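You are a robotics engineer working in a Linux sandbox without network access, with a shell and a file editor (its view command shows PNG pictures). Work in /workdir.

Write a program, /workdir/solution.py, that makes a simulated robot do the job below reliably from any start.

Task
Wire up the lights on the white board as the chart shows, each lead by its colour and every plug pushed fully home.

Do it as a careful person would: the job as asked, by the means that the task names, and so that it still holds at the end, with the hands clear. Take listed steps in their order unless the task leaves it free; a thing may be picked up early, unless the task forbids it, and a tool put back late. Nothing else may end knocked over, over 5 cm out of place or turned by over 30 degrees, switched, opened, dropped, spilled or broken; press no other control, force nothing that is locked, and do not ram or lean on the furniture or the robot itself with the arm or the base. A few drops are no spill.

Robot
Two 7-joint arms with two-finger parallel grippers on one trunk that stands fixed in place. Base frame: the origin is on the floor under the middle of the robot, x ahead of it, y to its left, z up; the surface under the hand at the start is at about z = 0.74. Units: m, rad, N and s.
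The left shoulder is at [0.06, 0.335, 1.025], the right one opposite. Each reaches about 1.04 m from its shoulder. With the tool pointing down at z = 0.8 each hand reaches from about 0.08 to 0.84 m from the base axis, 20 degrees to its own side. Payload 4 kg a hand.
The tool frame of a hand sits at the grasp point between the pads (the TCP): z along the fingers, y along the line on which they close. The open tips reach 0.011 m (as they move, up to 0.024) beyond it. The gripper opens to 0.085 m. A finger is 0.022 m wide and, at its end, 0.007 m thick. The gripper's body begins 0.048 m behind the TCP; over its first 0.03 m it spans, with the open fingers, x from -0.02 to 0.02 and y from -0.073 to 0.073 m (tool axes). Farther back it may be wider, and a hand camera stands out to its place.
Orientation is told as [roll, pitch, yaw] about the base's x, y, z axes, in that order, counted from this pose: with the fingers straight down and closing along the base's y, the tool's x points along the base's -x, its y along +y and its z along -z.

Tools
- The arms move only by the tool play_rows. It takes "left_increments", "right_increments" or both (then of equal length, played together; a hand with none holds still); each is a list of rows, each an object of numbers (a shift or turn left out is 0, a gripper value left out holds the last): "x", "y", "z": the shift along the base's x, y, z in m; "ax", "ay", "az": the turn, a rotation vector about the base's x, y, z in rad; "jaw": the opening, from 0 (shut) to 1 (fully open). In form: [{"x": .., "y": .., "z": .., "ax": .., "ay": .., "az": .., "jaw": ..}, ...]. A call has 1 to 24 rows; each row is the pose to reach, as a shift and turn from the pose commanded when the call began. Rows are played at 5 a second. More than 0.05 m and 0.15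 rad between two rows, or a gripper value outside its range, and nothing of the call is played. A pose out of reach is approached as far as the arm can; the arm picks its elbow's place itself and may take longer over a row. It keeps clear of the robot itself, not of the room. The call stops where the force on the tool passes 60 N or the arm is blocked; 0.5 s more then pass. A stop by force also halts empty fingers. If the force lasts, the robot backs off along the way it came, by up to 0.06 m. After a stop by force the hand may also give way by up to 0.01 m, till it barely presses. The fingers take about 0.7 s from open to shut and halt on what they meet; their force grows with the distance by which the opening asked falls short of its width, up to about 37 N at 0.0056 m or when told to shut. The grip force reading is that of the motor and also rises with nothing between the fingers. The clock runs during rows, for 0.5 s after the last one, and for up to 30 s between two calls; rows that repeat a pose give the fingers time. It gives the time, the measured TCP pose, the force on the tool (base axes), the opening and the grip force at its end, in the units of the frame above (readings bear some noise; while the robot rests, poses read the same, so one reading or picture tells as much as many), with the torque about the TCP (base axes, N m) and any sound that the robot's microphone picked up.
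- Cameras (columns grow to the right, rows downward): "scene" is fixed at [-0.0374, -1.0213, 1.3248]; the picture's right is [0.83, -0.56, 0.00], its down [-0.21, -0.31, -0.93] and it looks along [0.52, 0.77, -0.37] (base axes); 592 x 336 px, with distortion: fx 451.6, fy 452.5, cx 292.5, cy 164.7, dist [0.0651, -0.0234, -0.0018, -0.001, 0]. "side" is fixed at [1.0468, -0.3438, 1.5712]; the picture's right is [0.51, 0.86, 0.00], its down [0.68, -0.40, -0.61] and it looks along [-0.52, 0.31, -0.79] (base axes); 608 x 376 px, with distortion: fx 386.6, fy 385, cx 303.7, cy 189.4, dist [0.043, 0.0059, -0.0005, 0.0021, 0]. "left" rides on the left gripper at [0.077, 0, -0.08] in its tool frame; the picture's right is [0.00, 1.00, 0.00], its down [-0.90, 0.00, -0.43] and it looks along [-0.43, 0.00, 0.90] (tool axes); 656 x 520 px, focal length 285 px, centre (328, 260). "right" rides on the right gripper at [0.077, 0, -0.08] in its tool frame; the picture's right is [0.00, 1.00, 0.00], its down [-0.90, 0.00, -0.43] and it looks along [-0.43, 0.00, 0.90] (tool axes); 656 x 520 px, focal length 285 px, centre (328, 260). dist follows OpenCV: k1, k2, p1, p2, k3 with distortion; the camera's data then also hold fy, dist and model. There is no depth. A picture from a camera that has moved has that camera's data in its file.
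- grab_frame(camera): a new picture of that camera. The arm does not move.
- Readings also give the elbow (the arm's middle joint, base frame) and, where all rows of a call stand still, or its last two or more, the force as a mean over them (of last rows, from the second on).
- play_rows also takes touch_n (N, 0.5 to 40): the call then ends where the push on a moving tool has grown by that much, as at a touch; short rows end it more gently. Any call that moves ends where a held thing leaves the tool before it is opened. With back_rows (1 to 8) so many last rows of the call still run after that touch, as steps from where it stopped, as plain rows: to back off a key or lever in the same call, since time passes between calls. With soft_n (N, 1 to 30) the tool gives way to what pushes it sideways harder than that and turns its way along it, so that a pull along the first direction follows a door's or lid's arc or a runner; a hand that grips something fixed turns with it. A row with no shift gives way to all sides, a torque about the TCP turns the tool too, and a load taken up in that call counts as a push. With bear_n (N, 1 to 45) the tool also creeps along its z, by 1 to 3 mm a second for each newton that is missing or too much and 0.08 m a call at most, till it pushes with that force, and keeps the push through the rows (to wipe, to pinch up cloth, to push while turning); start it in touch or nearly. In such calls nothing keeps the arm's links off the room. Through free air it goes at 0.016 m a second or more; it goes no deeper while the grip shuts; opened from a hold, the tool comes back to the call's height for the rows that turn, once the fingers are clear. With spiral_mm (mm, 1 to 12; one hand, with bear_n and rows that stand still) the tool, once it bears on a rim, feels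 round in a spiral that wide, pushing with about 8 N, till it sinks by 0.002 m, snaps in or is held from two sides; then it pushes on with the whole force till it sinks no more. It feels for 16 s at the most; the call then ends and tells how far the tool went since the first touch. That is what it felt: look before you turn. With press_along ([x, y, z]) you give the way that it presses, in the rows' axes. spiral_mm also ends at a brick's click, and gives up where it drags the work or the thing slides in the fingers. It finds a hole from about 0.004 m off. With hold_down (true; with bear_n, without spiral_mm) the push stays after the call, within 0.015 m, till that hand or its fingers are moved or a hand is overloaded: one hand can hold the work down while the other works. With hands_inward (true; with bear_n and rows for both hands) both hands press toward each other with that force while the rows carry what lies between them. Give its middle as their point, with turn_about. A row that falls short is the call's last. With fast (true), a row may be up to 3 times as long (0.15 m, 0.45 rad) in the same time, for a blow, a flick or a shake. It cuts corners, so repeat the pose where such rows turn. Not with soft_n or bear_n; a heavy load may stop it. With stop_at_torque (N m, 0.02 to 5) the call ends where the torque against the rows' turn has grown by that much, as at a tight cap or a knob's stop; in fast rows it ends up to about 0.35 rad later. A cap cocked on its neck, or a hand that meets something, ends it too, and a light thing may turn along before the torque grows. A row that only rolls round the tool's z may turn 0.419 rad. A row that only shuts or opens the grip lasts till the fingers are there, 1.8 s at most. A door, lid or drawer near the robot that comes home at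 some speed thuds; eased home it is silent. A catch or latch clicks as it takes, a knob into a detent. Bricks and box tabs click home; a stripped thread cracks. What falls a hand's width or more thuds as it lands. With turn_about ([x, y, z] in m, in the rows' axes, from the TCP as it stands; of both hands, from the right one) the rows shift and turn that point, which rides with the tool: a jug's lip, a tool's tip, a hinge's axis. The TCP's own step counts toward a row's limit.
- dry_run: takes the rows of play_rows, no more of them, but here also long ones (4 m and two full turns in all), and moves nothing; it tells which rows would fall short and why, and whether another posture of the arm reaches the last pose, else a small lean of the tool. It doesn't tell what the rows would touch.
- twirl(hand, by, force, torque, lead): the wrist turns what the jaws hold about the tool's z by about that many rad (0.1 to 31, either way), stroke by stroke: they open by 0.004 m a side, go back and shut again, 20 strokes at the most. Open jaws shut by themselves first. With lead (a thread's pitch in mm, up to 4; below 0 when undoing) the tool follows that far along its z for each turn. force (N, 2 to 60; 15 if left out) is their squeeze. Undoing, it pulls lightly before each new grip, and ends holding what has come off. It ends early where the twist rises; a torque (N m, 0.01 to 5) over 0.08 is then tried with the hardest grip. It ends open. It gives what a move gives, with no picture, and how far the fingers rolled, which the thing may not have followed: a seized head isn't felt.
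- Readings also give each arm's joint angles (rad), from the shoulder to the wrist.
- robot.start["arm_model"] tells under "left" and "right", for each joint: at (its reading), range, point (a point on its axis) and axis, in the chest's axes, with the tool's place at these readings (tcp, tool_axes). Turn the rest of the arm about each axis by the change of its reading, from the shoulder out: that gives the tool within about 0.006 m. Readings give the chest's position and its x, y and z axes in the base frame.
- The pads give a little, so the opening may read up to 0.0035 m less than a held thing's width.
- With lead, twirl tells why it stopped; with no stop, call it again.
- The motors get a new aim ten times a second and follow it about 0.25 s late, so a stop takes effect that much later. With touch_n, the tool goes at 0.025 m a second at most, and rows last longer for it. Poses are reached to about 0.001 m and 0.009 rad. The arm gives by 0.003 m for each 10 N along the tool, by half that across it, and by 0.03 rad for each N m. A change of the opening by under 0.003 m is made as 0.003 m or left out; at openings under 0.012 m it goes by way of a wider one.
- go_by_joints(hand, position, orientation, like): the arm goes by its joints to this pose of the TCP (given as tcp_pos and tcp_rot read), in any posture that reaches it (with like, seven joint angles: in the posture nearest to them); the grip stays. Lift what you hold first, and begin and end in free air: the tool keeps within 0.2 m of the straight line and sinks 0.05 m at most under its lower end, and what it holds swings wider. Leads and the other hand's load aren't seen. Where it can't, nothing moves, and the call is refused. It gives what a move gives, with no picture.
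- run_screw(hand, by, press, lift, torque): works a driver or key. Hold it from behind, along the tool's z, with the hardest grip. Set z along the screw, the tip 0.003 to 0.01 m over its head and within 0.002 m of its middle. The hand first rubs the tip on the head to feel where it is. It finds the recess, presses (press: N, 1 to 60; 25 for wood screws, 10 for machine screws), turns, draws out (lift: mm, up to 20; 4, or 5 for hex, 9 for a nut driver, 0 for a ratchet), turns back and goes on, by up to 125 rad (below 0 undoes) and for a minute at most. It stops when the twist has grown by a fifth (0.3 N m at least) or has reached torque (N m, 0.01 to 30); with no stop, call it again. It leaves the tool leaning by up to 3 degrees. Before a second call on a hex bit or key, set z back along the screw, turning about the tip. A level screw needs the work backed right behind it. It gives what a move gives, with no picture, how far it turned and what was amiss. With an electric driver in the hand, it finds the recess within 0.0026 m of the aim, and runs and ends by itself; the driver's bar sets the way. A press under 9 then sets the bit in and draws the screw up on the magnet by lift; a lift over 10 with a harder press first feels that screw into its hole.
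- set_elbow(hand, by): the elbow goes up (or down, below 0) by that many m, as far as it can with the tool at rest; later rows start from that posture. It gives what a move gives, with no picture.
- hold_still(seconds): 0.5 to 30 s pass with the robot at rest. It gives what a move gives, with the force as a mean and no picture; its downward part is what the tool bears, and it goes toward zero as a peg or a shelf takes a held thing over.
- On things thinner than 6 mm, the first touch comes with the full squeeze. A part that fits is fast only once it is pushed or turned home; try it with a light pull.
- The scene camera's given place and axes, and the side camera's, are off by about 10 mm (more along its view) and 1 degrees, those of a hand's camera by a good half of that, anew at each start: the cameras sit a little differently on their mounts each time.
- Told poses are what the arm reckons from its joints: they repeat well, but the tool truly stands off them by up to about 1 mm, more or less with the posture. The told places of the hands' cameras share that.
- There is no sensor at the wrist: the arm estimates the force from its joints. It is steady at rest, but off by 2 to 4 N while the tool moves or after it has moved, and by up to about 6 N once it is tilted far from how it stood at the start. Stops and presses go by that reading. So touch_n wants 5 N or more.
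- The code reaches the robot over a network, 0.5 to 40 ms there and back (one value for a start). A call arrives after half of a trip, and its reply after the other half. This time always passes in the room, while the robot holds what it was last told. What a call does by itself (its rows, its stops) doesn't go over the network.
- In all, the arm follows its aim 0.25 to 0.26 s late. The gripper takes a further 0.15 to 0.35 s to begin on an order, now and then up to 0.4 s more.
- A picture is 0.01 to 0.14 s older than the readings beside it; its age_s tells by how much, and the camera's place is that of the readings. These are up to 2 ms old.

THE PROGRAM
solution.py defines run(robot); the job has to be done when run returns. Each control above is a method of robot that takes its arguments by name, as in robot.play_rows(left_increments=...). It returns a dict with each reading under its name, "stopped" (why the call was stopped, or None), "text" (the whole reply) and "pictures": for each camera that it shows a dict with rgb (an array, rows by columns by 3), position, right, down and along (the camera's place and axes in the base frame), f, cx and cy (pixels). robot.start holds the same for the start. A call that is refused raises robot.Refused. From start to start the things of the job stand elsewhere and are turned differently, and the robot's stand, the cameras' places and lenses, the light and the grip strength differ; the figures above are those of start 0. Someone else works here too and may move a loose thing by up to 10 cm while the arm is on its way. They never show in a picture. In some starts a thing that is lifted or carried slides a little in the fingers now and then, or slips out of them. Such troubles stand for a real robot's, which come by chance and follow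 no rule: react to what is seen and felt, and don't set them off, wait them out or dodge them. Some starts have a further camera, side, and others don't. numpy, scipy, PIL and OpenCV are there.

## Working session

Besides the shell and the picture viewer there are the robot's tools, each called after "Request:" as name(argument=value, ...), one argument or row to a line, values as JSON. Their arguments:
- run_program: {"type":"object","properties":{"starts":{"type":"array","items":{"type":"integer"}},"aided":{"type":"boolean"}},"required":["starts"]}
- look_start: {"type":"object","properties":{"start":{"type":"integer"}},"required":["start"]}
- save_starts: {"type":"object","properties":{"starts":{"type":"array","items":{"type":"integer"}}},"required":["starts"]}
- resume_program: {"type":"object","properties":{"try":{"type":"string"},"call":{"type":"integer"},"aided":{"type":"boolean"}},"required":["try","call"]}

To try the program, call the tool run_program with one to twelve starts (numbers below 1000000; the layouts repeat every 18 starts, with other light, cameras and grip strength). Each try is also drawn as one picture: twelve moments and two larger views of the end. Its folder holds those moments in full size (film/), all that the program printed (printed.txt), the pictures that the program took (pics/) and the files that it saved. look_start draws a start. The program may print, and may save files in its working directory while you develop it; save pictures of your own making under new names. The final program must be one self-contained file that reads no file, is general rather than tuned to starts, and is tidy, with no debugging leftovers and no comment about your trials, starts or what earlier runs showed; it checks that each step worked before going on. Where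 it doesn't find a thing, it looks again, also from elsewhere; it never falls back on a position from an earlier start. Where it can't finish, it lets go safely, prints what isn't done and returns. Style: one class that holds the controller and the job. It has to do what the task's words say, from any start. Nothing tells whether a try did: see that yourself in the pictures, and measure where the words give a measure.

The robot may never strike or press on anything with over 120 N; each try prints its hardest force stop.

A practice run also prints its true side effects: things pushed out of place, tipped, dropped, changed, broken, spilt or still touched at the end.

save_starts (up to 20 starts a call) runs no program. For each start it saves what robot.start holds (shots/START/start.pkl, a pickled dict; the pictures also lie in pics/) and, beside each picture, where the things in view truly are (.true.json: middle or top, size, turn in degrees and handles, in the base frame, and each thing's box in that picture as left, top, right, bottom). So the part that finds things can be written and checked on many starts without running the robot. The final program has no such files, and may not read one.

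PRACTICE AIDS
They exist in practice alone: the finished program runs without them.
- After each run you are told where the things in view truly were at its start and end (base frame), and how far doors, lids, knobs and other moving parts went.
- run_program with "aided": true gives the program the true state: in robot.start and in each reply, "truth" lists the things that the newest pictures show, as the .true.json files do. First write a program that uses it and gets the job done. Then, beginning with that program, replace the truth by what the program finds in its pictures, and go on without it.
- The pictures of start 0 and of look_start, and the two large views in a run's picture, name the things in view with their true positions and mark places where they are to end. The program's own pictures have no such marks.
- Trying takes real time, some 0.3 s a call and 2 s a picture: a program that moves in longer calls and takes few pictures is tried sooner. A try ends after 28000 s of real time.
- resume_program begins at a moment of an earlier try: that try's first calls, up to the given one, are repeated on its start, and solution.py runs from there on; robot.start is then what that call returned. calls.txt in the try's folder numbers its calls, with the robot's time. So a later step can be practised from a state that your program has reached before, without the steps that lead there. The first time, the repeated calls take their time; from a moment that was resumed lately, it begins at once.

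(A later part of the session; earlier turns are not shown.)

View /workdir/v/m.png

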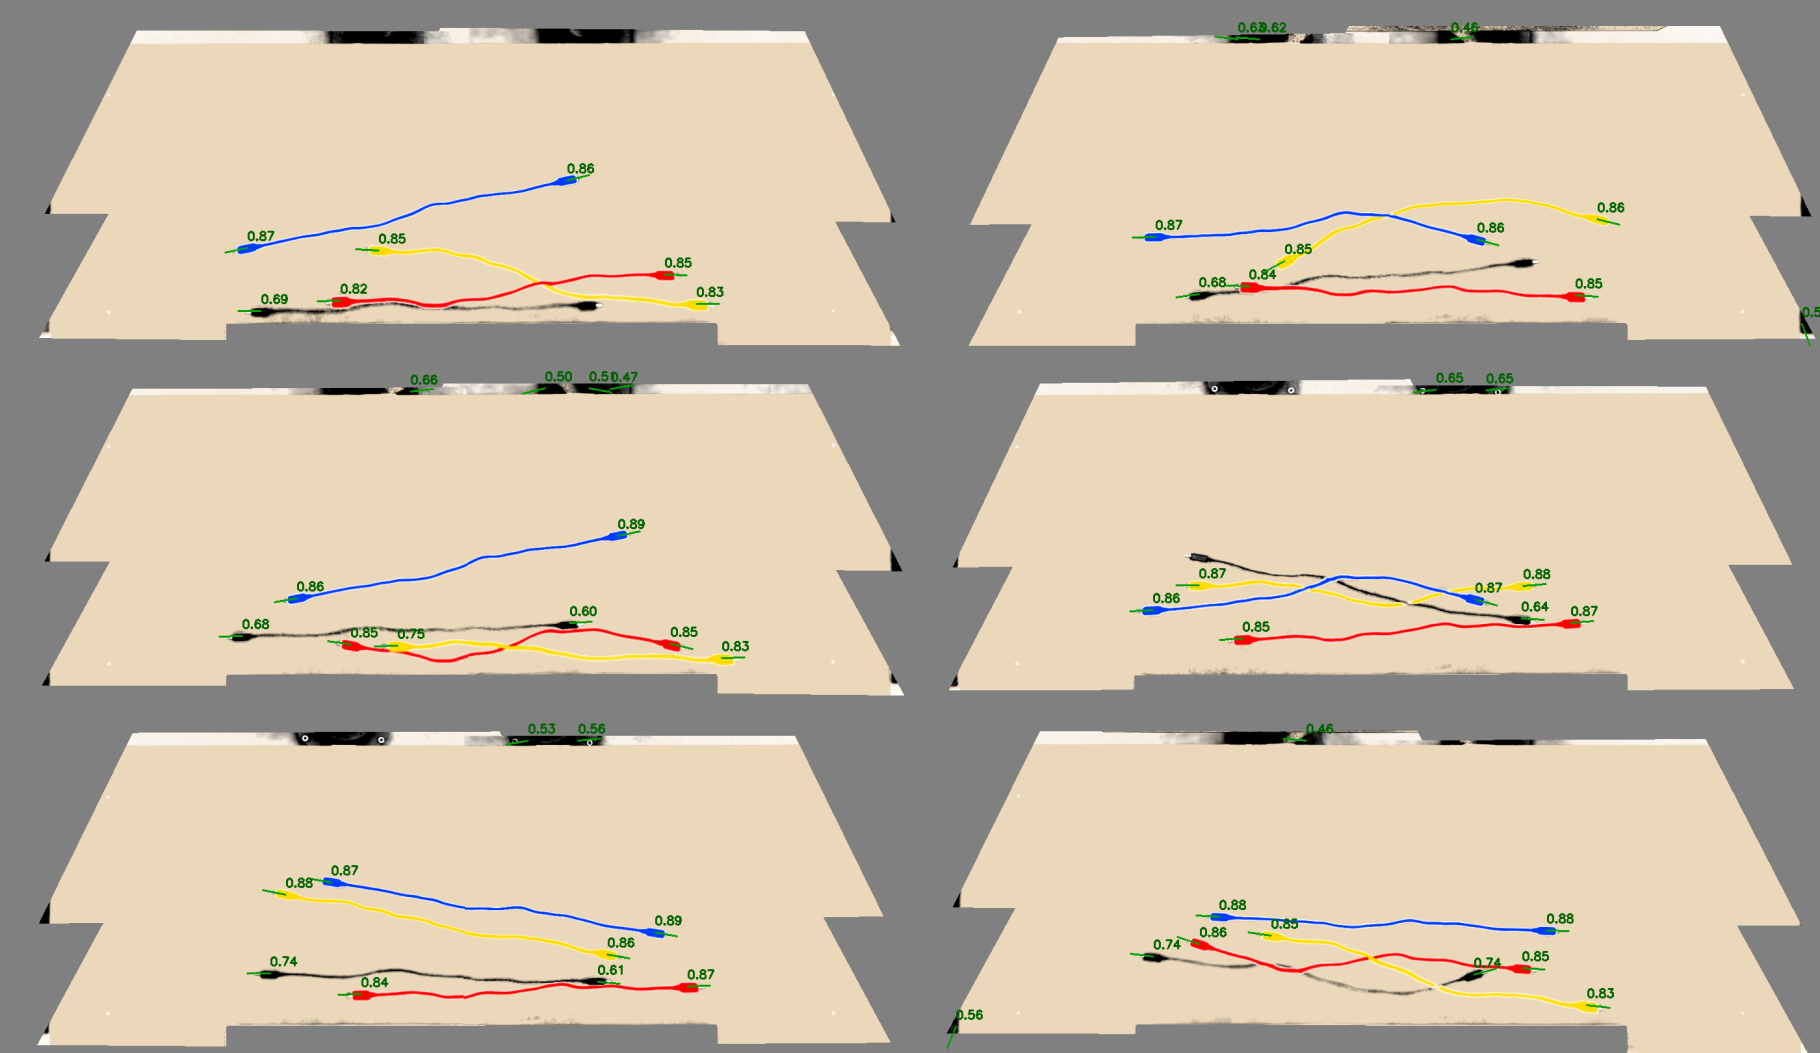

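```bash
cd /workdir && ls && cat core.py
```

```text
ba0.py
col0.py
core.py
d1.py
d2.py
d3.py
d4.py
d5.py
devtail.py
mont.py
pics
rp.py
runs
shots
showlog.py
solution.py
start0
t_cal.py
tab.py
v
"""Wire up the lights on the white board as its chart shows."""
from types import SimpleNamespace

import cv2
import numpy as np
from scipy.optimize import least_squares
from scipy.spatial.transform import Rotation

# The chart: each lead's left and right socket, as the robot sees them.
CHART = {"black": ("OUT", "IN"), "blue": ("A", "SINK"), "red": ("HOB", "B"), "yellow": ("C", "PANTRY")}
# The board: how far each socket lies to the left of socket B.
SOCKETS = {"HOB": 0.319, "OUT": 0.179, "IN": 0.076, "A": 0.038, "B": 0.0, "C": -0.038,
           "SINK": -0.146, "PANTRY": -0.271}
TABLE_Z = 0.74
SOCKET_Z = TABLE_Z + 0.031
SIDE = {"left": 1, "right": -1}
TOOL_DOWN = np.diag([-1.0, 1.0, -1.0])
CAMERA_AT = np.array([0.077, 0.0, -0.08])
JAW = 0.085
COLOURS = list(CHART)
BOARD_ENDS = (-0.35, 0.40)
# A plug, from the middle of its body: half its width, and where body, pin and sleeve end.
HALF, FRONT, PIN, SLEEVE = 0.006, 0.013, 0.0225, 0.023
LYING_Z = TABLE_Z + HALF


class Wiring:
    def __init__(self, robot):
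        self.robot = robot
        self.reading = robot.start
        self.yaw = {hand: robot.start[hand + "_tcp_rot"][2] for hand in SIDE}
        self.mount = {hand: np.zeros(6) for hand in SIDE}
        self.board = {}

    # ------------------------------------------------------------------ motion

    def play(self, rows, **options):
        """Play each hand's rows together and keep the reading."""
        self.reading = self.robot.play_rows(**{hand + "_increments": r for hand, r in rows.items()}, **options)
        for hand in rows:
            self.yaw[hand] += self.wrap(self.reading[hand + "_tcp_rot"][2] - self.yaw[hand])
        return self.reading

    def pose(self, hand):
        """The measured pose as x, y, z, roll, pitch and a yaw that counts on past half a turn."""
        return np.r_[self.reading[hand + "_tcp_pos"], self.reading[hand + "_tcp_rot"][:2], self.yaw[hand]]

    @staticmethod
    def wrap(angle):
        return (angle + np.pi) % (2 * np.pi) - np.pi

    @staticmethod
    def aim(position, yaw, pitch=0.0):
        return np.r_[position, 0.0, pitch, yaw]

    def move(self, goals, step=0.04, width=None, **options):
        """Take the hands straight to their poses. Tells whether they got there unstopped."""
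        while True:
            starts = {hand: self.pose(hand) for hand in goals}
            ways = {hand: goals[hand] - starts[hand] for hand in goals}
            count = int(np.ceil(max(max(np.linalg.norm(w[:3]) / step, np.linalg.norm(w[3:]) / 0.13, 1)
                                    for w in ways.values())))
            rows = {}
            for hand, way in ways.items():
                back = Rotation.from_euler("xyz", starts[hand][3:]).inv()
                rows[hand] = []
                for i in range(1, min(count, 22) + 1):
                    part = way * i / count
                    turn = (Rotation.from_euler("xyz", starts[hand][3:] + part[3:]) * back).as_rotvec()
                    row = dict(zip(("x", "y", "z", "ax", "ay", "az"), map(float, np.r_[part[:3], turn])))
                    if width is not None:
                        row["jaw"] = width / JAW
                    rows[hand].append(row)
            if self.play(rows, **options)["stopped"]:
                return False
            if count <= 22:
                return True
            if any(np.linalg.norm(goals[h] - self.pose(h)) > np.linalg.norm(ways[h]) - 1e-3 > 0.05 for h in goals):
                return False

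    # ----------------------------------------------------------------- cameras

    def look(self, hand):
        """A new picture of a hand's camera, with the camera's told pose."""
        picture = self.robot.grab_frame(camera=hand)["pictures"][hand]
        pose = self.pose(hand)
        tool = Rotation.from_euler("xyz", pose[3:]).as_matrix() @ TOOL_DOWN
        return SimpleNamespace(hand=hand, rgb=picture["rgb"].astype(np.float32), tcp=pose[:3], tool=tool,
                               told=pose[:3] + tool @ CAMERA_AT,
                               axes=np.column_stack([picture["right"], picture["down"], picture["along"]]),
                               f=picture["f"], centre=np.array([picture["cx"], picture["cy"]]))

    def camera(self, view, mount=None):
        """The place and axes of a view's camera, with its mounting error taken out."""
        mount = self.mount[view.hand] if mount is None else mount
        return (view.told + view.axes @ mount[:3],
                view.axes @ Rotation.from_rotvec(mount[3:]).as_matrix())

    def project(self, view, points, mount=None):
        place, axes = self.camera(view, mount)
        seen = (np.asarray(points) - place) @ axes
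        return view.centre + view.f * seen[..., :2] / np.maximum(seen[..., 2:], 1e-3)

    def on_level(self, view, pixels, z):
        """Where the rays through these pixels meet the level z."""
        place, axes = self.camera(view)
        flat = (np.asarray(pixels, float) - view.centre) / view.f
        rays = flat @ axes[:, :2].T + axes[:, 2]
        return place + rays * (z - place[2]) / np.minimum(rays[..., 2:], -1e-3)

    @staticmethod
    def sample(image, pixels):
        pixels = pixels.astype(np.float32)
        return cv2.remap(image, pixels[..., 0], pixels[..., 1], cv2.INTER_LINEAR)

    def clear_of_fingers(self, view, pixels):
        """Which pixels lie in the picture and above the fingertips."""
        tips = self.project(view, view.tcp + view.tool @ [0.014, 0.0, 0.026])[1]
        return ((pixels[..., 0] > 1) & (pixels[..., 0] < view.rgb.shape[1] - 2)
                & (pixels[..., 1] > 1) & (pixels[..., 1] < tips))

    # ------------------------------------------------------------------- board

    def at_board(self, hand, back, left, z, board=None):
        """The point that lies so far before the sockets' faces and so far left of socket B."""
        x, y, yaw = self.board[hand] if board is None else board
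        return np.array([x - back * np.cos(yaw) - left * np.sin(yaw),
                         y - back * np.sin(yaw) + left * np.cos(yaw), z])

    def socket(self, hand, name, board=None):
        return self.at_board(hand, 0.0, SOCKETS[name], SOCKET_Z, board)

    def dark_dots(self, view):
        """Small dark spots that have a light ground all round, and how clear each is."""
        grey = cv2.GaussianBlur(view.rgb.mean(axis=2), (0, 0), 0.8)
        ring = np.zeros((11, 15), np.uint8)
        cv2.ellipse(ring, (7, 5), (6, 4), 0, 0, 360, 1)
        ground = cv2.erode(grey, ring)
        clear = (ground - grey) / (ground + 20)
        rows, columns = np.nonzero((clear > 0.2) & (clear >= cv2.dilate(clear, np.ones((5, 5)))))
        best = np.argsort(-clear[rows, columns])[:60]
        return np.column_stack([columns, rows])[best], clear[rows, columns][best]

    def match_board(self, view):
        """The sockets' row among the dark dots of a view: the board's pose and each socket's pixel."""
        pixels, clear = self.dark_dots(view)
        dots = self.on_level(view, pixels, SOCKET_Z)[:, :2]
        names = [name for name in SOCKETS if name != "OUT"]
        lefts = np.array([SOCKETS[name] for name in names])
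        best, found = 0.0, None
        for one, other in ((p, q) for p in dots for q in dots if p[1] - q[1] > 0.1):
            length = np.linalg.norm(one - other)
            if abs(one[0] - other[0]) > 0.5 * length:
                continue
            for i, j in zip(*np.nonzero(np.abs((lefts[:, None] - lefts) / length - 1) < 0.07)):
                along = (one - other) / (lefts[i] - lefts[j])
                row = one + np.outer(lefts - lefts[i], along)
                gaps = np.linalg.norm(row[:, None] - dots, axis=2)
                nearest, hit = gaps.argmin(axis=1), gaps.min(axis=1) < 0.004
                score = clear[nearest][hit].sum()
                if hit.sum() >= 5 and score > best:
                    best = score
                    found = (np.r_[one - lefts[i] * along, np.arctan2(-along[0], along[1])],
                             {name: pixels[k] for name, k, ok in zip(names, nearest, hit) if ok})
        return found

    def find_hole(self, view, name, reach):
        """The pixel of a socket's hole, searched on its face within reach of where it should be."""
        cell = 0.00025
        offsets = np.arange(-round((reach + 0.005) / cell), round((reach + 0.005) / cell) + 1) * cell
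        middle = self.socket(view.hand, name)
        left = self.socket(view.hand, "HOB") - self.socket(view.hand, "PANTRY")
        face = middle + offsets[None, :, None] * left / np.linalg.norm(left) + np.outer(offsets, [0, 0, 1])[:, None]
        pixels = self.project(view, face)
        sight = middle - self.camera(view)[0]
        square = np.dot(sight, middle - self.at_board(view.hand, 1.0, SOCKETS[name], SOCKET_Z))
        if square < 0.35 * np.linalg.norm(sight):
            return None
        radius = np.hypot(*np.mgrid[-20:21, -20:21]) * cell
        light = (radius > 0.003) & (radius < 0.004) if name == "OUT" else radius > 0.003
        pattern = cv2.GaussianBlur(light.astype(np.float32), (0, 0), 1.6)
        fit = cv2.matchTemplate(self.sample(view.rgb.mean(axis=2), pixels), pattern, cv2.TM_CCOEFF_NORMED)
        row, column = np.unravel_index(fit.argmax(), fit.shape)
        if (fit[row, column] < 0.8 or min(row, column) == 0 or max(row, column) == len(fit) - 1
                or not self.clear_of_fingers(view, pixels[row:row + 41, column:column + 41]).all()):
            return None
        weight = np.maximum(fit - fit[row, column] + 0.05, 0)
        return (pixels[20:-20, 20:-20] * weight[..., None]).sum(axis=(0, 1)) / weight.sum()

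    def adjust(self, hand, sightings):
        """Fit the camera's mounting error and the board's pose to all holes seen so far."""
        def misfit(values):
            mount, board, drifts = values[:6], values[6:9], values[9:].reshape(-1, 3)
            errors = [mount[:3] / 0.005, mount[3:] / 0.01, drifts.ravel() / 0.0004]
            for (view, holes, spread), drift in zip(sightings, drifts):
                points = [self.socket(hand, name, board) + drift for name in holes]
                errors.append((self.project(view, points, mount) - list(holes.values())).ravel() / spread)
            return np.concatenate(errors)

        guess = np.r_[self.mount[hand], self.board[hand], np.zeros(3 * len(sightings))]
        fit = least_squares(misfit, guess, x_scale=0.001, loss="soft_l1", f_scale=2.0)
        self.mount[hand], self.board[hand] = fit.x[:6], fit.x[6:9]
        return np.sqrt(np.mean(fit.fun ** 2))

    def find_board(self, hand):
        """Find the board, then look at its holes from near by to calibrate the hand's camera."""
        side = SIDE[hand]
        for x, y in ((0.52, 0.12), (0.46, 0.12), (0.6, 0.12), (0.52, 0.0), (0.52, 0.25), (0.4, 0.05)):
            self.move({hand: self.aim([x, side * y, TABLE_Z + 0.19], 0.0, -0.45)})
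            view = self.look(hand)
            found = self.match_board(view)
            if not found:
                continue
            self.board[hand], holes = found
            sightings = [(view, holes, 0.7)]
            self.adjust(hand, sightings)
            for back, left, height, yaw, pitch, reach in (
                    (0.03, 0.03, 0.13, 0.0, -0.45, 0.012), (0.0, 0.0, 0.095, 0.0, -0.6, 0.01),
                    (-0.01, 0.0, 0.09, 0.0, 0.0, 0.008), (0.045, 0.04, 0.095, 0.6, -0.2, 0.015),
                    (0.085, 0.08, 0.095, 1.5, 0.0, 0.008), (0.0, 0.22, 0.095, 0.0, -0.3, 0.005)):
                place = self.at_board(hand, back, side * left + 0.02, TABLE_Z + height)
                self.move({hand: self.aim(place, self.board[hand][2] + side * yaw, pitch)})
                view = self.look(hand)
                holes = {name: self.find_hole(view, name, reach) for name in SOCKETS}
                holes = {name: pixel for name, pixel in holes.items() if pixel is not None}
                if holes:
                    sightings.append((view, holes, 0.2))
                    error = self.adjust(hand, sightings)
            self.sightings = sightings
            if len(sightings) >= 6 and sum(len(s[1]) for s in sightings) >= 20 and error < 2:
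                return
            self.mount[hand] = np.zeros(6)
            self.move({hand: self.aim(np.r_[self.pose(hand)[:2], TABLE_Z + 0.19], 0.0)})
        raise RuntimeError("the board's sockets were not found")

    def from_board(self, hand, points):
        """How far points lie before the sockets' faces, and how far left of socket B."""
        x, y, yaw = self.board[hand]
        dx, dy = points[..., 0] - x, points[..., 1] - y
        return -dx * np.cos(yaw) - dy * np.sin(yaw), dy * np.cos(yaw) - dx * np.sin(yaw)

    def off_board(self, hand, points):
        """How far points lie outside the board's outline."""
        back, left = self.from_board(hand, points)
        beyond = np.maximum(np.maximum(BOARD_ENDS[0] - left, left - BOARD_ENDS[1]), 0)
        return np.hypot(np.maximum(back, 0), beyond)

    # ------------------------------------------------------------------- leads

    def look_at_leads(self, hand):
        """A view with each pixel's share of each lead's colour and of the table's wood."""
        view = self.look(hand)
        light = np.log(cv2.GaussianBlur(view.rgb, (0, 0), 0.7) + 8)
        grid = np.stack(np.meshgrid(np.arange(4, light.shape[1], 6), np.arange(4, light.shape[0], 6)), axis=-1)
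        back, left = self.from_board(hand, self.on_level(view, grid, TABLE_Z))
        table = grid[self.clear_of_fingers(view, grid) & (back > 0.015) & (back < 0.42) & (np.abs(left) < 0.6)]
        light -= np.median(light[table[:, 1], table[:, 0]], axis=0) if len(table) > 50 else np.log([150, 130, 105])
        reddish, bluish = light[..., 0] - light[..., 1], light[..., 2] - light[..., 1]
        cold, dark = bluish - reddish, -light.mean(axis=2)

        def ramp(value, low, high):
            return np.clip((value - low) / (high - low), 0, 1)

        share = {"red": ramp(reddish, 0.17, 0.6), "blue": ramp(cold, 0.5, 0.85)}
        share["yellow"] = ramp(-bluish, 0.2, 0.7) * (1 - share["red"])
        share["black"] = (np.minimum(ramp(cold, 0.05, 0.19), ramp(dark, 0.15, 0.48))
                          * (1 - cv2.dilate(share["blue"], np.ones((5, 5)))))
        view.leads = np.dstack([share[colour] for colour in COLOURS]).astype(np.float32)
        view.wood = (1 - ramp(np.hypot(reddish, bluish), 0.1, 0.2)).astype(np.float32)
        return view

    @staticmethod
    def plug_axes(heading, tilt=0.0):
        return Rotation.from_euler("yz", [tilt, heading]).as_matrix()

    @staticmethod
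    def plug_parts():
        """Points whose hulls are a plug's rounded body, its sleeve and the start of its cord."""
        corners = np.array([(x, y, z) for x in (-1, 1) for y in (-1, 1) for z in (-1, 1)])
        body = np.vstack([corners * ([FRONT, HALF, HALF] - np.array(cut))
                          for cut in ((0, 0.0015, 0.0015), (0.0015, 0, 0.0015), (0.0015, 0.0015, 0), [0.0007] * 3)])
        angles = np.arange(12) * np.pi / 6

        def ring(x, radius):
            return np.column_stack([np.full(12, x), radius * np.cos(angles), radius * np.sin(angles)])

        return (body, np.vstack([ring(-FRONT, 0.0042), ring(-SLEEVE, 0.003)]),
                np.vstack([ring(-SLEEVE, 0.003), ring(-SLEEVE - 0.01, 0.006)]))

    def outlines(self, view, place, heading, cell, half):
        """The parts of a plug as the view shows them, drawn on the plug's level round its place."""
        drawn = []
        for part in self.plug_parts():
            points = self.on_level(view, self.project(view, place + part @ self.plug_axes(heading).T), place[2])
            hull = cv2.convexHull(np.round(((points - place)[:, :2] / cell + half) * 16).astype(np.int32))
            drawn.append(cv2.fillConvexPoly(np.zeros((2 * half + 1,) * 2, np.uint8), hull, 1, shift=4))
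        return drawn

    def level_grid(self, middle, cell, half):
        offsets = np.arange(-half, half + 1) * cell
        return middle + np.dstack(np.meshgrid(offsets, offsets) + (np.zeros((len(offsets),) * 2),))

    def match_plug(self, view, colour, place, headings, reach, cell):
        """The plug outline that fits best within reach of a place: its score, place and heading."""
        half = round(0.032 / cell)
        grid = self.level_grid(place, cell, half + round(reach / cell))
        shares = self.sample(view.leads, self.project(view, grid))
        own = shares[..., COLOURS.index(colour)]
        own = np.minimum(own + 0.45 * (shares.sum(axis=2) - own), 1)
        margin = cv2.getStructuringElement(cv2.MORPH_ELLIPSE, (2 * round(0.003 / cell) + 1,) * 2)
        best = None
        for heading in headings:
            body, sleeve, cord = self.outlines(view, place, heading, cell, half)
            inside = body | sleeve
            around = cv2.dilate(inside, margin) & (1 - (inside | cord))
            pattern = (inside / inside.sum() - around / around.sum()).astype(np.float32)
            _, score, _, (column, row) = cv2.minMaxLoc(cv2.matchTemplate(own, pattern, cv2.TM_CCORR))
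            if best is None or score > best.score:
                best = SimpleNamespace(colour=colour, score=score, place=grid[row + half, column + half],
                                       heading=self.wrap(heading))
        return best

    def find_plug(self, view, colour, place, reach):
        plug = self.match_plug(view, colour, place, np.arange(24) * np.pi / 12, reach, 0.001)
        turns = np.radians(np.arange(-10, 11, 2))
        return max((self.match_plug(view, colour, plug.place, plug.heading + flip + turns, 0.004, 0.0004)
                    for flip in (0, np.pi)), key=lambda found: found.score)

    def map_table(self, views):
        """The table from above in millimetre cells, each from the view that looks at it most steeply."""
        x, y = self.board["left"][:2]
        corner = np.array([x - 0.5, y - 0.7, TABLE_Z + 0.003])
        grid = corner + np.dstack(np.meshgrid(np.arange(600), np.arange(1400), indexing="ij")
                                  + (np.zeros((600, 1400)),)) * 0.001
        table = SimpleNamespace(grid=grid, leads=np.zeros((600, 1400, 4), np.float32),
                                wood=np.zeros((600, 1400), np.float32), source=np.full((600, 1400), -1))
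        steepest = np.full((600, 1400), np.inf)
        for index, view in enumerate(views):
            pixels = self.project(view, grid)
            slant = np.linalg.norm(grid - self.camera(view)[0], axis=2)
            better = self.clear_of_fingers(view, pixels) & (slant < steepest) & (self.off_board(view.hand, grid) > 0.003)
            steepest[better], table.source[better] = slant[better], index
            table.leads[better] = self.sample(view.leads, pixels)[better]
            table.wood[better] = self.sample(view.wood, pixels)[better]
        table.plugs, table.pieces = {}, {}
        for index, colour in enumerate(COLOURS):
            share = table.leads[..., index]
            thick = cv2.GaussianBlur(share, (0, 0), 4)
            peaks = np.argwhere((thick > 0.55) & (thick >= cv2.dilate(thick, np.ones((21, 21))))
                                & (cv2.blur(table.wood, (51, 51)) > 0.3))
            found = [self.find_plug(views[table.source[i, j]], colour, np.r_[grid[i, j, :2], LYING_Z], 0.01)
                     for i, j in peaks[np.argsort(-thick[tuple(peaks.T)])][:6] if table.source[i, j] >= 0]
            table.plugs[colour] = []
            for plug in sorted(found, key=lambda p: -p.score):
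                if plug.score > 0.45 and all(np.linalg.norm(plug.place - p.place) > 0.012 for p in table.plugs[colour]):
                    table.plugs[colour].append(plug)
            stats = cv2.connectedComponentsWithStats(cv2.dilate((share > 0.4).astype(np.uint8), np.ones((2, 2))))[2][1:]
            table.pieces[colour] = int(((stats[:, 4] > 120) & (stats[:, 4] < 6000)).sum())
        return table
```

```bash
cd /workdir && cat devtail.py t_cal.py rp.py mont.py d3.py d5.py; ls runs
```

```text
import pickle as _pickle, time as _time, traceback as _tb
class Rec:
    def __init__(s, robot):
        s.r = robot; s.start = robot.start; s.Refused = robot.Refused; s.log = []; s.notes = []
    def __getattr__(s, name):
        def f(**k):
            t = _time.process_time()
            try:
                o = getattr(s.r, name)(**k)
            except s.Refused as e:
                s.log.append((name, k, {'refused': str(e)})); raise
            s.log.append((name, k, o)); return o
        return f
    def note(s, *a):
        s.notes.append('[%d] ' % len(s.log) + ' '.join(str(x) for x in a))
    def dump(s):
        for n, k, o in s.log:
            for p in o.get('pictures', {}).values():
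                if not isinstance(p['rgb'], bytes): p['rgb'] = cv2.imencode('.png', p['rgb'])[1].tobytes()
        _pickle.dump((s.start, s.log), open('rec.pkl', 'wb'))
        open('notes.txt', 'w').write('\n'.join(s.notes) + '\n')
def run(robot):
    np.set_printoptions(precision=4, suppress=True, linewidth=200)
    r = Rec(robot)
    try:
        trial(r)
    except Exception:
        print(_tb.format_exc()[-600:])
    finally:
        r.dump()

def trial(r):
    w = Wiring(r)
    w.move({h: w.aim([0.45, s * 0.35, 1.0], 0) for h, s in SIDE.items()})
    for h, s in SIDE.items():
        w.find_board(h)
        r.note(h, w.board[h], w.mount[h], [list(x[1]) for x in w.sightings])
        w.move({h: w.aim([0.5, s * 0.35, 1.0], 0)})
    for back, pitch in ((0.10, -0.05), (0.28, 0)):
        w.move({h: w.aim(w.at_board(h, back, s * 0.23 + 0.02, 0.98), 0, pitch) for h, s in SIDE.items()})
        w.look('left'); w.look('right')
import pickle,cv2,numpy as np,importlib,sys
from mont import mont
np.set_printoptions(precision=4,suppress=True,linewidth=200)
def load(d):
    start,log=pickle.load(open(d+'/rec.pkl','rb'))
    return start,log
def dec(o):
    o=dict(o)
    if o.get('pictures'):
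        o['pictures']={c:dict(p,rgb=cv2.imdecode(np.frombuffer(p['rgb'],np.uint8),1)) for c,p in o['pictures'].items()}
    return o
class Replay:
    class Refused(Exception): pass
    def __init__(s,d):
        s.start,s.all=load(d); s.i=0; s.log=[]; s.notes=[]; s.quiet=False
    def note(s,*a):
        if not s.quiet: print('[%d]'%s.i,*a)
    def __getattr__(s,name):
        def f(**k):
            if s.i>=len(s.all): raise EOFError('end of record')
            n,kk,o=s.all[s.i]
            if n!=name: raise EOFError('diverged at %d: %s vs %s'%(s.i,name,n))
            s.i+=1; s.log.append(s.all[s.i-1])
            if 'refused' in o: raise s.Refused(o['refused'])
            return dec(o)
        return f
def views(d,w=None):
    "all views of a record: (call index, view, truth)"
    import core
    r=Replay(d); w=w or core.Wiring(r); w.robot=r; w.reading=r.start; out=[]
    for i,(n,k,o) in enumerate(r.all):
        if n=='grab_frame':
            if k['camera'] in('left','right'):
                r.i=i; v=w.look(k['camera']); v.reading=w.reading; out.append((i,v,o.get('truth')))
        elif 'left_tcp_pos' in o:
            w.reading=o
            for h in w.yaw: w.yaw[h]+=w.wrap(o[h+'_tcp_rot'][2]-w.yaw[h])
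    return w,out
def bgr(v): return np.ascontiguousarray(v.rgb[...,::-1].astype(np.uint8))
import cv2,numpy as np,sys
def mont(files,out,cols=3,crop=None,scale=1.0):
    ims=[]
    for f in files:
        im=cv2.imread(f) if isinstance(f,str) else f
        if crop: im=im[crop[1]:crop[3],crop[0]:crop[2]]
        if scale!=1: im=cv2.resize(im,None,fx=scale,fy=scale,interpolation=cv2.INTER_CUBIC if scale>1 else cv2.INTER_AREA)
        im=im.copy()
        if isinstance(f,str): cv2.putText(im,f.split('/')[-1][:-4],(4,16),0,0.55,(0,0,255),2)
        ims.append(im)
    H=max(i.shape[0] for i in ims);W=max(i.shape[1] for i in ims)
    ims=[cv2.copyMakeBorder(i,0,H-i.shape[0],0,W-i.shape[1],0) for i in ims]
    cols=min(cols,len(ims))
    while len(ims)%cols: ims.append(np.zeros_like(ims[0]))
    cv2.imwrite(out,np.vstack([np.hstack(ims[i:i+cols]) for i in range(0,len(ims),cols)]))
if __name__=='__main__':
    import argparse
    a=argparse.ArgumentParser();a.add_argument('f',nargs='+');a.add_argument('-o',default='v/m.png');a.add_argument('-c',type=int,default=3);a.add_argument('-s',type=float,default=1);a.add_argument('-r',type=int,nargs=4)
    a=a.parse_args(); mont(a.f,a.o,a.c,a.r,a.s)
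from rp import *
st,L=load(sys.argv[1]); a,b=int(sys.argv[2]),int(sys.argv[3])
for i,(n,k,o) in enumerate(L):
    if not a<=i<b: continue
    if n=='grab_frame': print(i,'pic',k['camera']); continue
    if 'left_tcp_pos' not in o: print(i,n,str(o.get('text',o))[:150]); continue
    hs=[h for h in('left','right') if h+'_increments' in k or k.get('hand')==h]
    ex={x:v for x,v in o.items() if not x.startswith(('left','right','chest','text','truth','pic','clock','stopped'))}
    for h in hs: print(i,h[0],len(k.get(h+'_increments',[])),o[h+'_tcp_pos'],o[h+'_tcp_rot'],o[h+'_width'],o[h+'_contact_force'],o[h+'_joint angles'] if len(sys.argv)>4 else '',{x:v for x,v in k.items() if 'incr' not in x} or '',o['stopped'] or '',ex or '',o['clock'])
from rp import *
import core,time
def paint(t):
    C=np.array([[0,0,0],[255,60,0],[0,0,255],[0,220,255]],np.float32)
    bg=(255-t.wood[...,None]*np.array([70,40,20]))*(t.source>=0)[...,None]+(t.source<0)[...,None]*128
    a=t.leads.sum(2,keepdims=True).clip(0,1)
    im=(bg*(1-a)+t.leads@C).clip(0,255).astype(np.uint8).copy()
    for c,P in t.plugs.items():
        for p in P:
            q=(p.place-t.grid[0,0])[:2]*1000; e=q+35*np.array([np.cos(p.heading),np.sin(p.heading)])
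            cv2.line(im,(int(q[1]),int(q[0])),(int(e[1]),int(e[0])),(0,160,0),2); cv2.putText(im,'%.2f'%p.score,(int(q[1]),int(q[0])-12),0,0.6,(0,100,0),2)
    return im
def cmp(p,T):
    c=min([x for x in T if x['name']==p.colour+' plug'],key=lambda x:np.linalg.norm(x['centre']-p.place))
    L=[x for x in T if x['name']==p.colour+' lead']
    e=min(L[0]['corners'],key=lambda q:np.linalg.norm(np.array(q)-c['centre'])); d=np.array(c['centre'])-e
    return '%s %.2f (%.1f,%.1f|%.0f)'%(p.colour[:3],p.score,*((p.place-c['centre'])[:2]*1000),np.degrees(core.Wiring.wrap(p.heading-np.arctan2(d[1],d[0]))))
if __name__=='__main__':
  ims=[]
  for s in (0,1,3,5,8,11):
    r=Replay(f'runs/007_start{s}'); w=core.Wiring(r)
    w.move({h: w.aim([0.45, s * 0.35, 1.0], 0) for h, s in core.SIDE.items()})
    for h,sg in core.SIDE.items():
        w.find_board(h); w.move({h: w.aim([0.5, sg * 0.35, 1.0], 0)})
    V=[];T=[]
    for k in range(2):
        w.move({h: w.aim([0.45, s * 0.35, 1.0], 0) for h, s in core.SIDE.items()})
        for h in core.SIDE: V.append(w.look_at_leads(h)); T+=r.log[-1][2]['truth']
    t0=time.time(); t=w.map_table(V); print(s,round(time.time()-t0,1),t.pieces,' '.join(cmp(p,T) for P in t.plugs.values() for p in P))
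    ims.append(paint(t)[:540])
  mont(ims,'v/m.png',2,None,0.65)
002_start0
003_start0
004_start0
006_start0
006_start1
006_start11
006_start3
006_start5
006_start8
007_start0
007_start1
007_start11
007_start3
007_start5
007_start8
```

```bash
cd /workdir && python d5.py
```

```text
0 1.1 {'black': 8, 'blue': 1, 'red': 1, 'yellow': 2} bla 0.69 (1.8,-0.1|0) blu 0.87 (-0.0,-0.5|-3) blu 0.86 (0.2,-1.3|-0) red 0.85 (-0.2,-0.9|-2) red 0.82 (-0.0,0.1|-1) yel 0.85 (0.4,1.1|1) yel 0.83 (-0.6,-1.1|3)
1 0.9 {'black': 9, 'blue': 1, 'red': 1, 'yellow': 2} bla 0.68 (-0.1,0.4|2) bla 0.63 (-392.9,61.0|-11) bla 0.62 (-392.9,94.0|-9) bla 0.57 (94.9,427.4|-74) bla 0.46 (-343.3,-112.8|1) blu 0.87 (0.1,0.2|2) blu 0.86 (-0.9,-0.8|2) red 0.85 (-0.9,-0.4|1) red 0.84 (0.7,0.8|1) yel 0.86 (-0.5,-1.0|0) yel 0.85 (-0.3,0.6|-1)
3 1.0 {'black': 9, 'blue': 1, 'red': 3, 'yellow': 1} bla 0.68 (0.9,-0.2|-1) bla 0.66 (-357.3,-244.8|3) bla 0.60 (-0.9,-0.2|1) bla 0.51 (-361.9,29.8|-12) bla 0.50 (-361.5,-38.0|-170) bla 0.47 (-360.7,63.2|8) blu 0.89 (-0.1,-0.8|0) blu 0.86 (1.7,0.2|-0) red 0.85 (-0.5,-0.8|-2) red 0.85 (1.3,0.8|-0) yel 0.83 (-0.9,-1.6|2) yel 0.75 (2.1,1.8|2)
5 0.9 {'black': 6, 'blue': 1, 'red': 1, 'yellow': 4} bla 0.65 (-353.9,-52.5|13) bla 0.65 (-354.3,-129.1|-165) bla 0.64 (-2.5,2.1|5) blu 0.87 (-0.9,2.3|-1) blu 0.86 (0.1,0.5|-1) red 0.87 (-1.9,1.9|1) red 0.85 (0.1,-0.1|-1) yel 0.88 (-1.5,2.1|1) yel 0.87 (0.5,0.5|0)
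8 0.9 {'black': 4, 'blue': 1, 'red': 1, 'yellow': 1} bla 0.74 (0.0,1.2|3) bla 0.61 (1.8,0.8|-3) bla 0.56 (-368.6,-29.2|9) bla 0.53 (-369.2,-105.6|-166) blu 0.89 (-0.8,-0.2|2) blu 0.87 (0.0,-0.0|2) red 0.87 (-0.8,0.8|2) red 0.84 (-1.0,0.8|-1) yel 0.88 (-1.0,-0.2|-2) yel 0.86 (0.6,0.2|-3)
11 1.0 {'black': 9, 'blue': 1, 'red': 2, 'yellow': 2} bla 0.74 (-0.5,-0.8|-0) bla 0.74 (0.5,-0.8|-2) bla 0.56 (107.3,-305.0|75) bla 0.46 (-332.3,234.6|-0) blu 0.88 (0.3,-0.2|1) blu 0.88 (-0.9,-0.8|1) red 0.86 (-0.1,-0.8|3) red 0.85 (-0.7,-0.6|1) yel 0.85 (-0.3,0.2|-0) yel 0.83 (-0.1,-0.8|-0)
```

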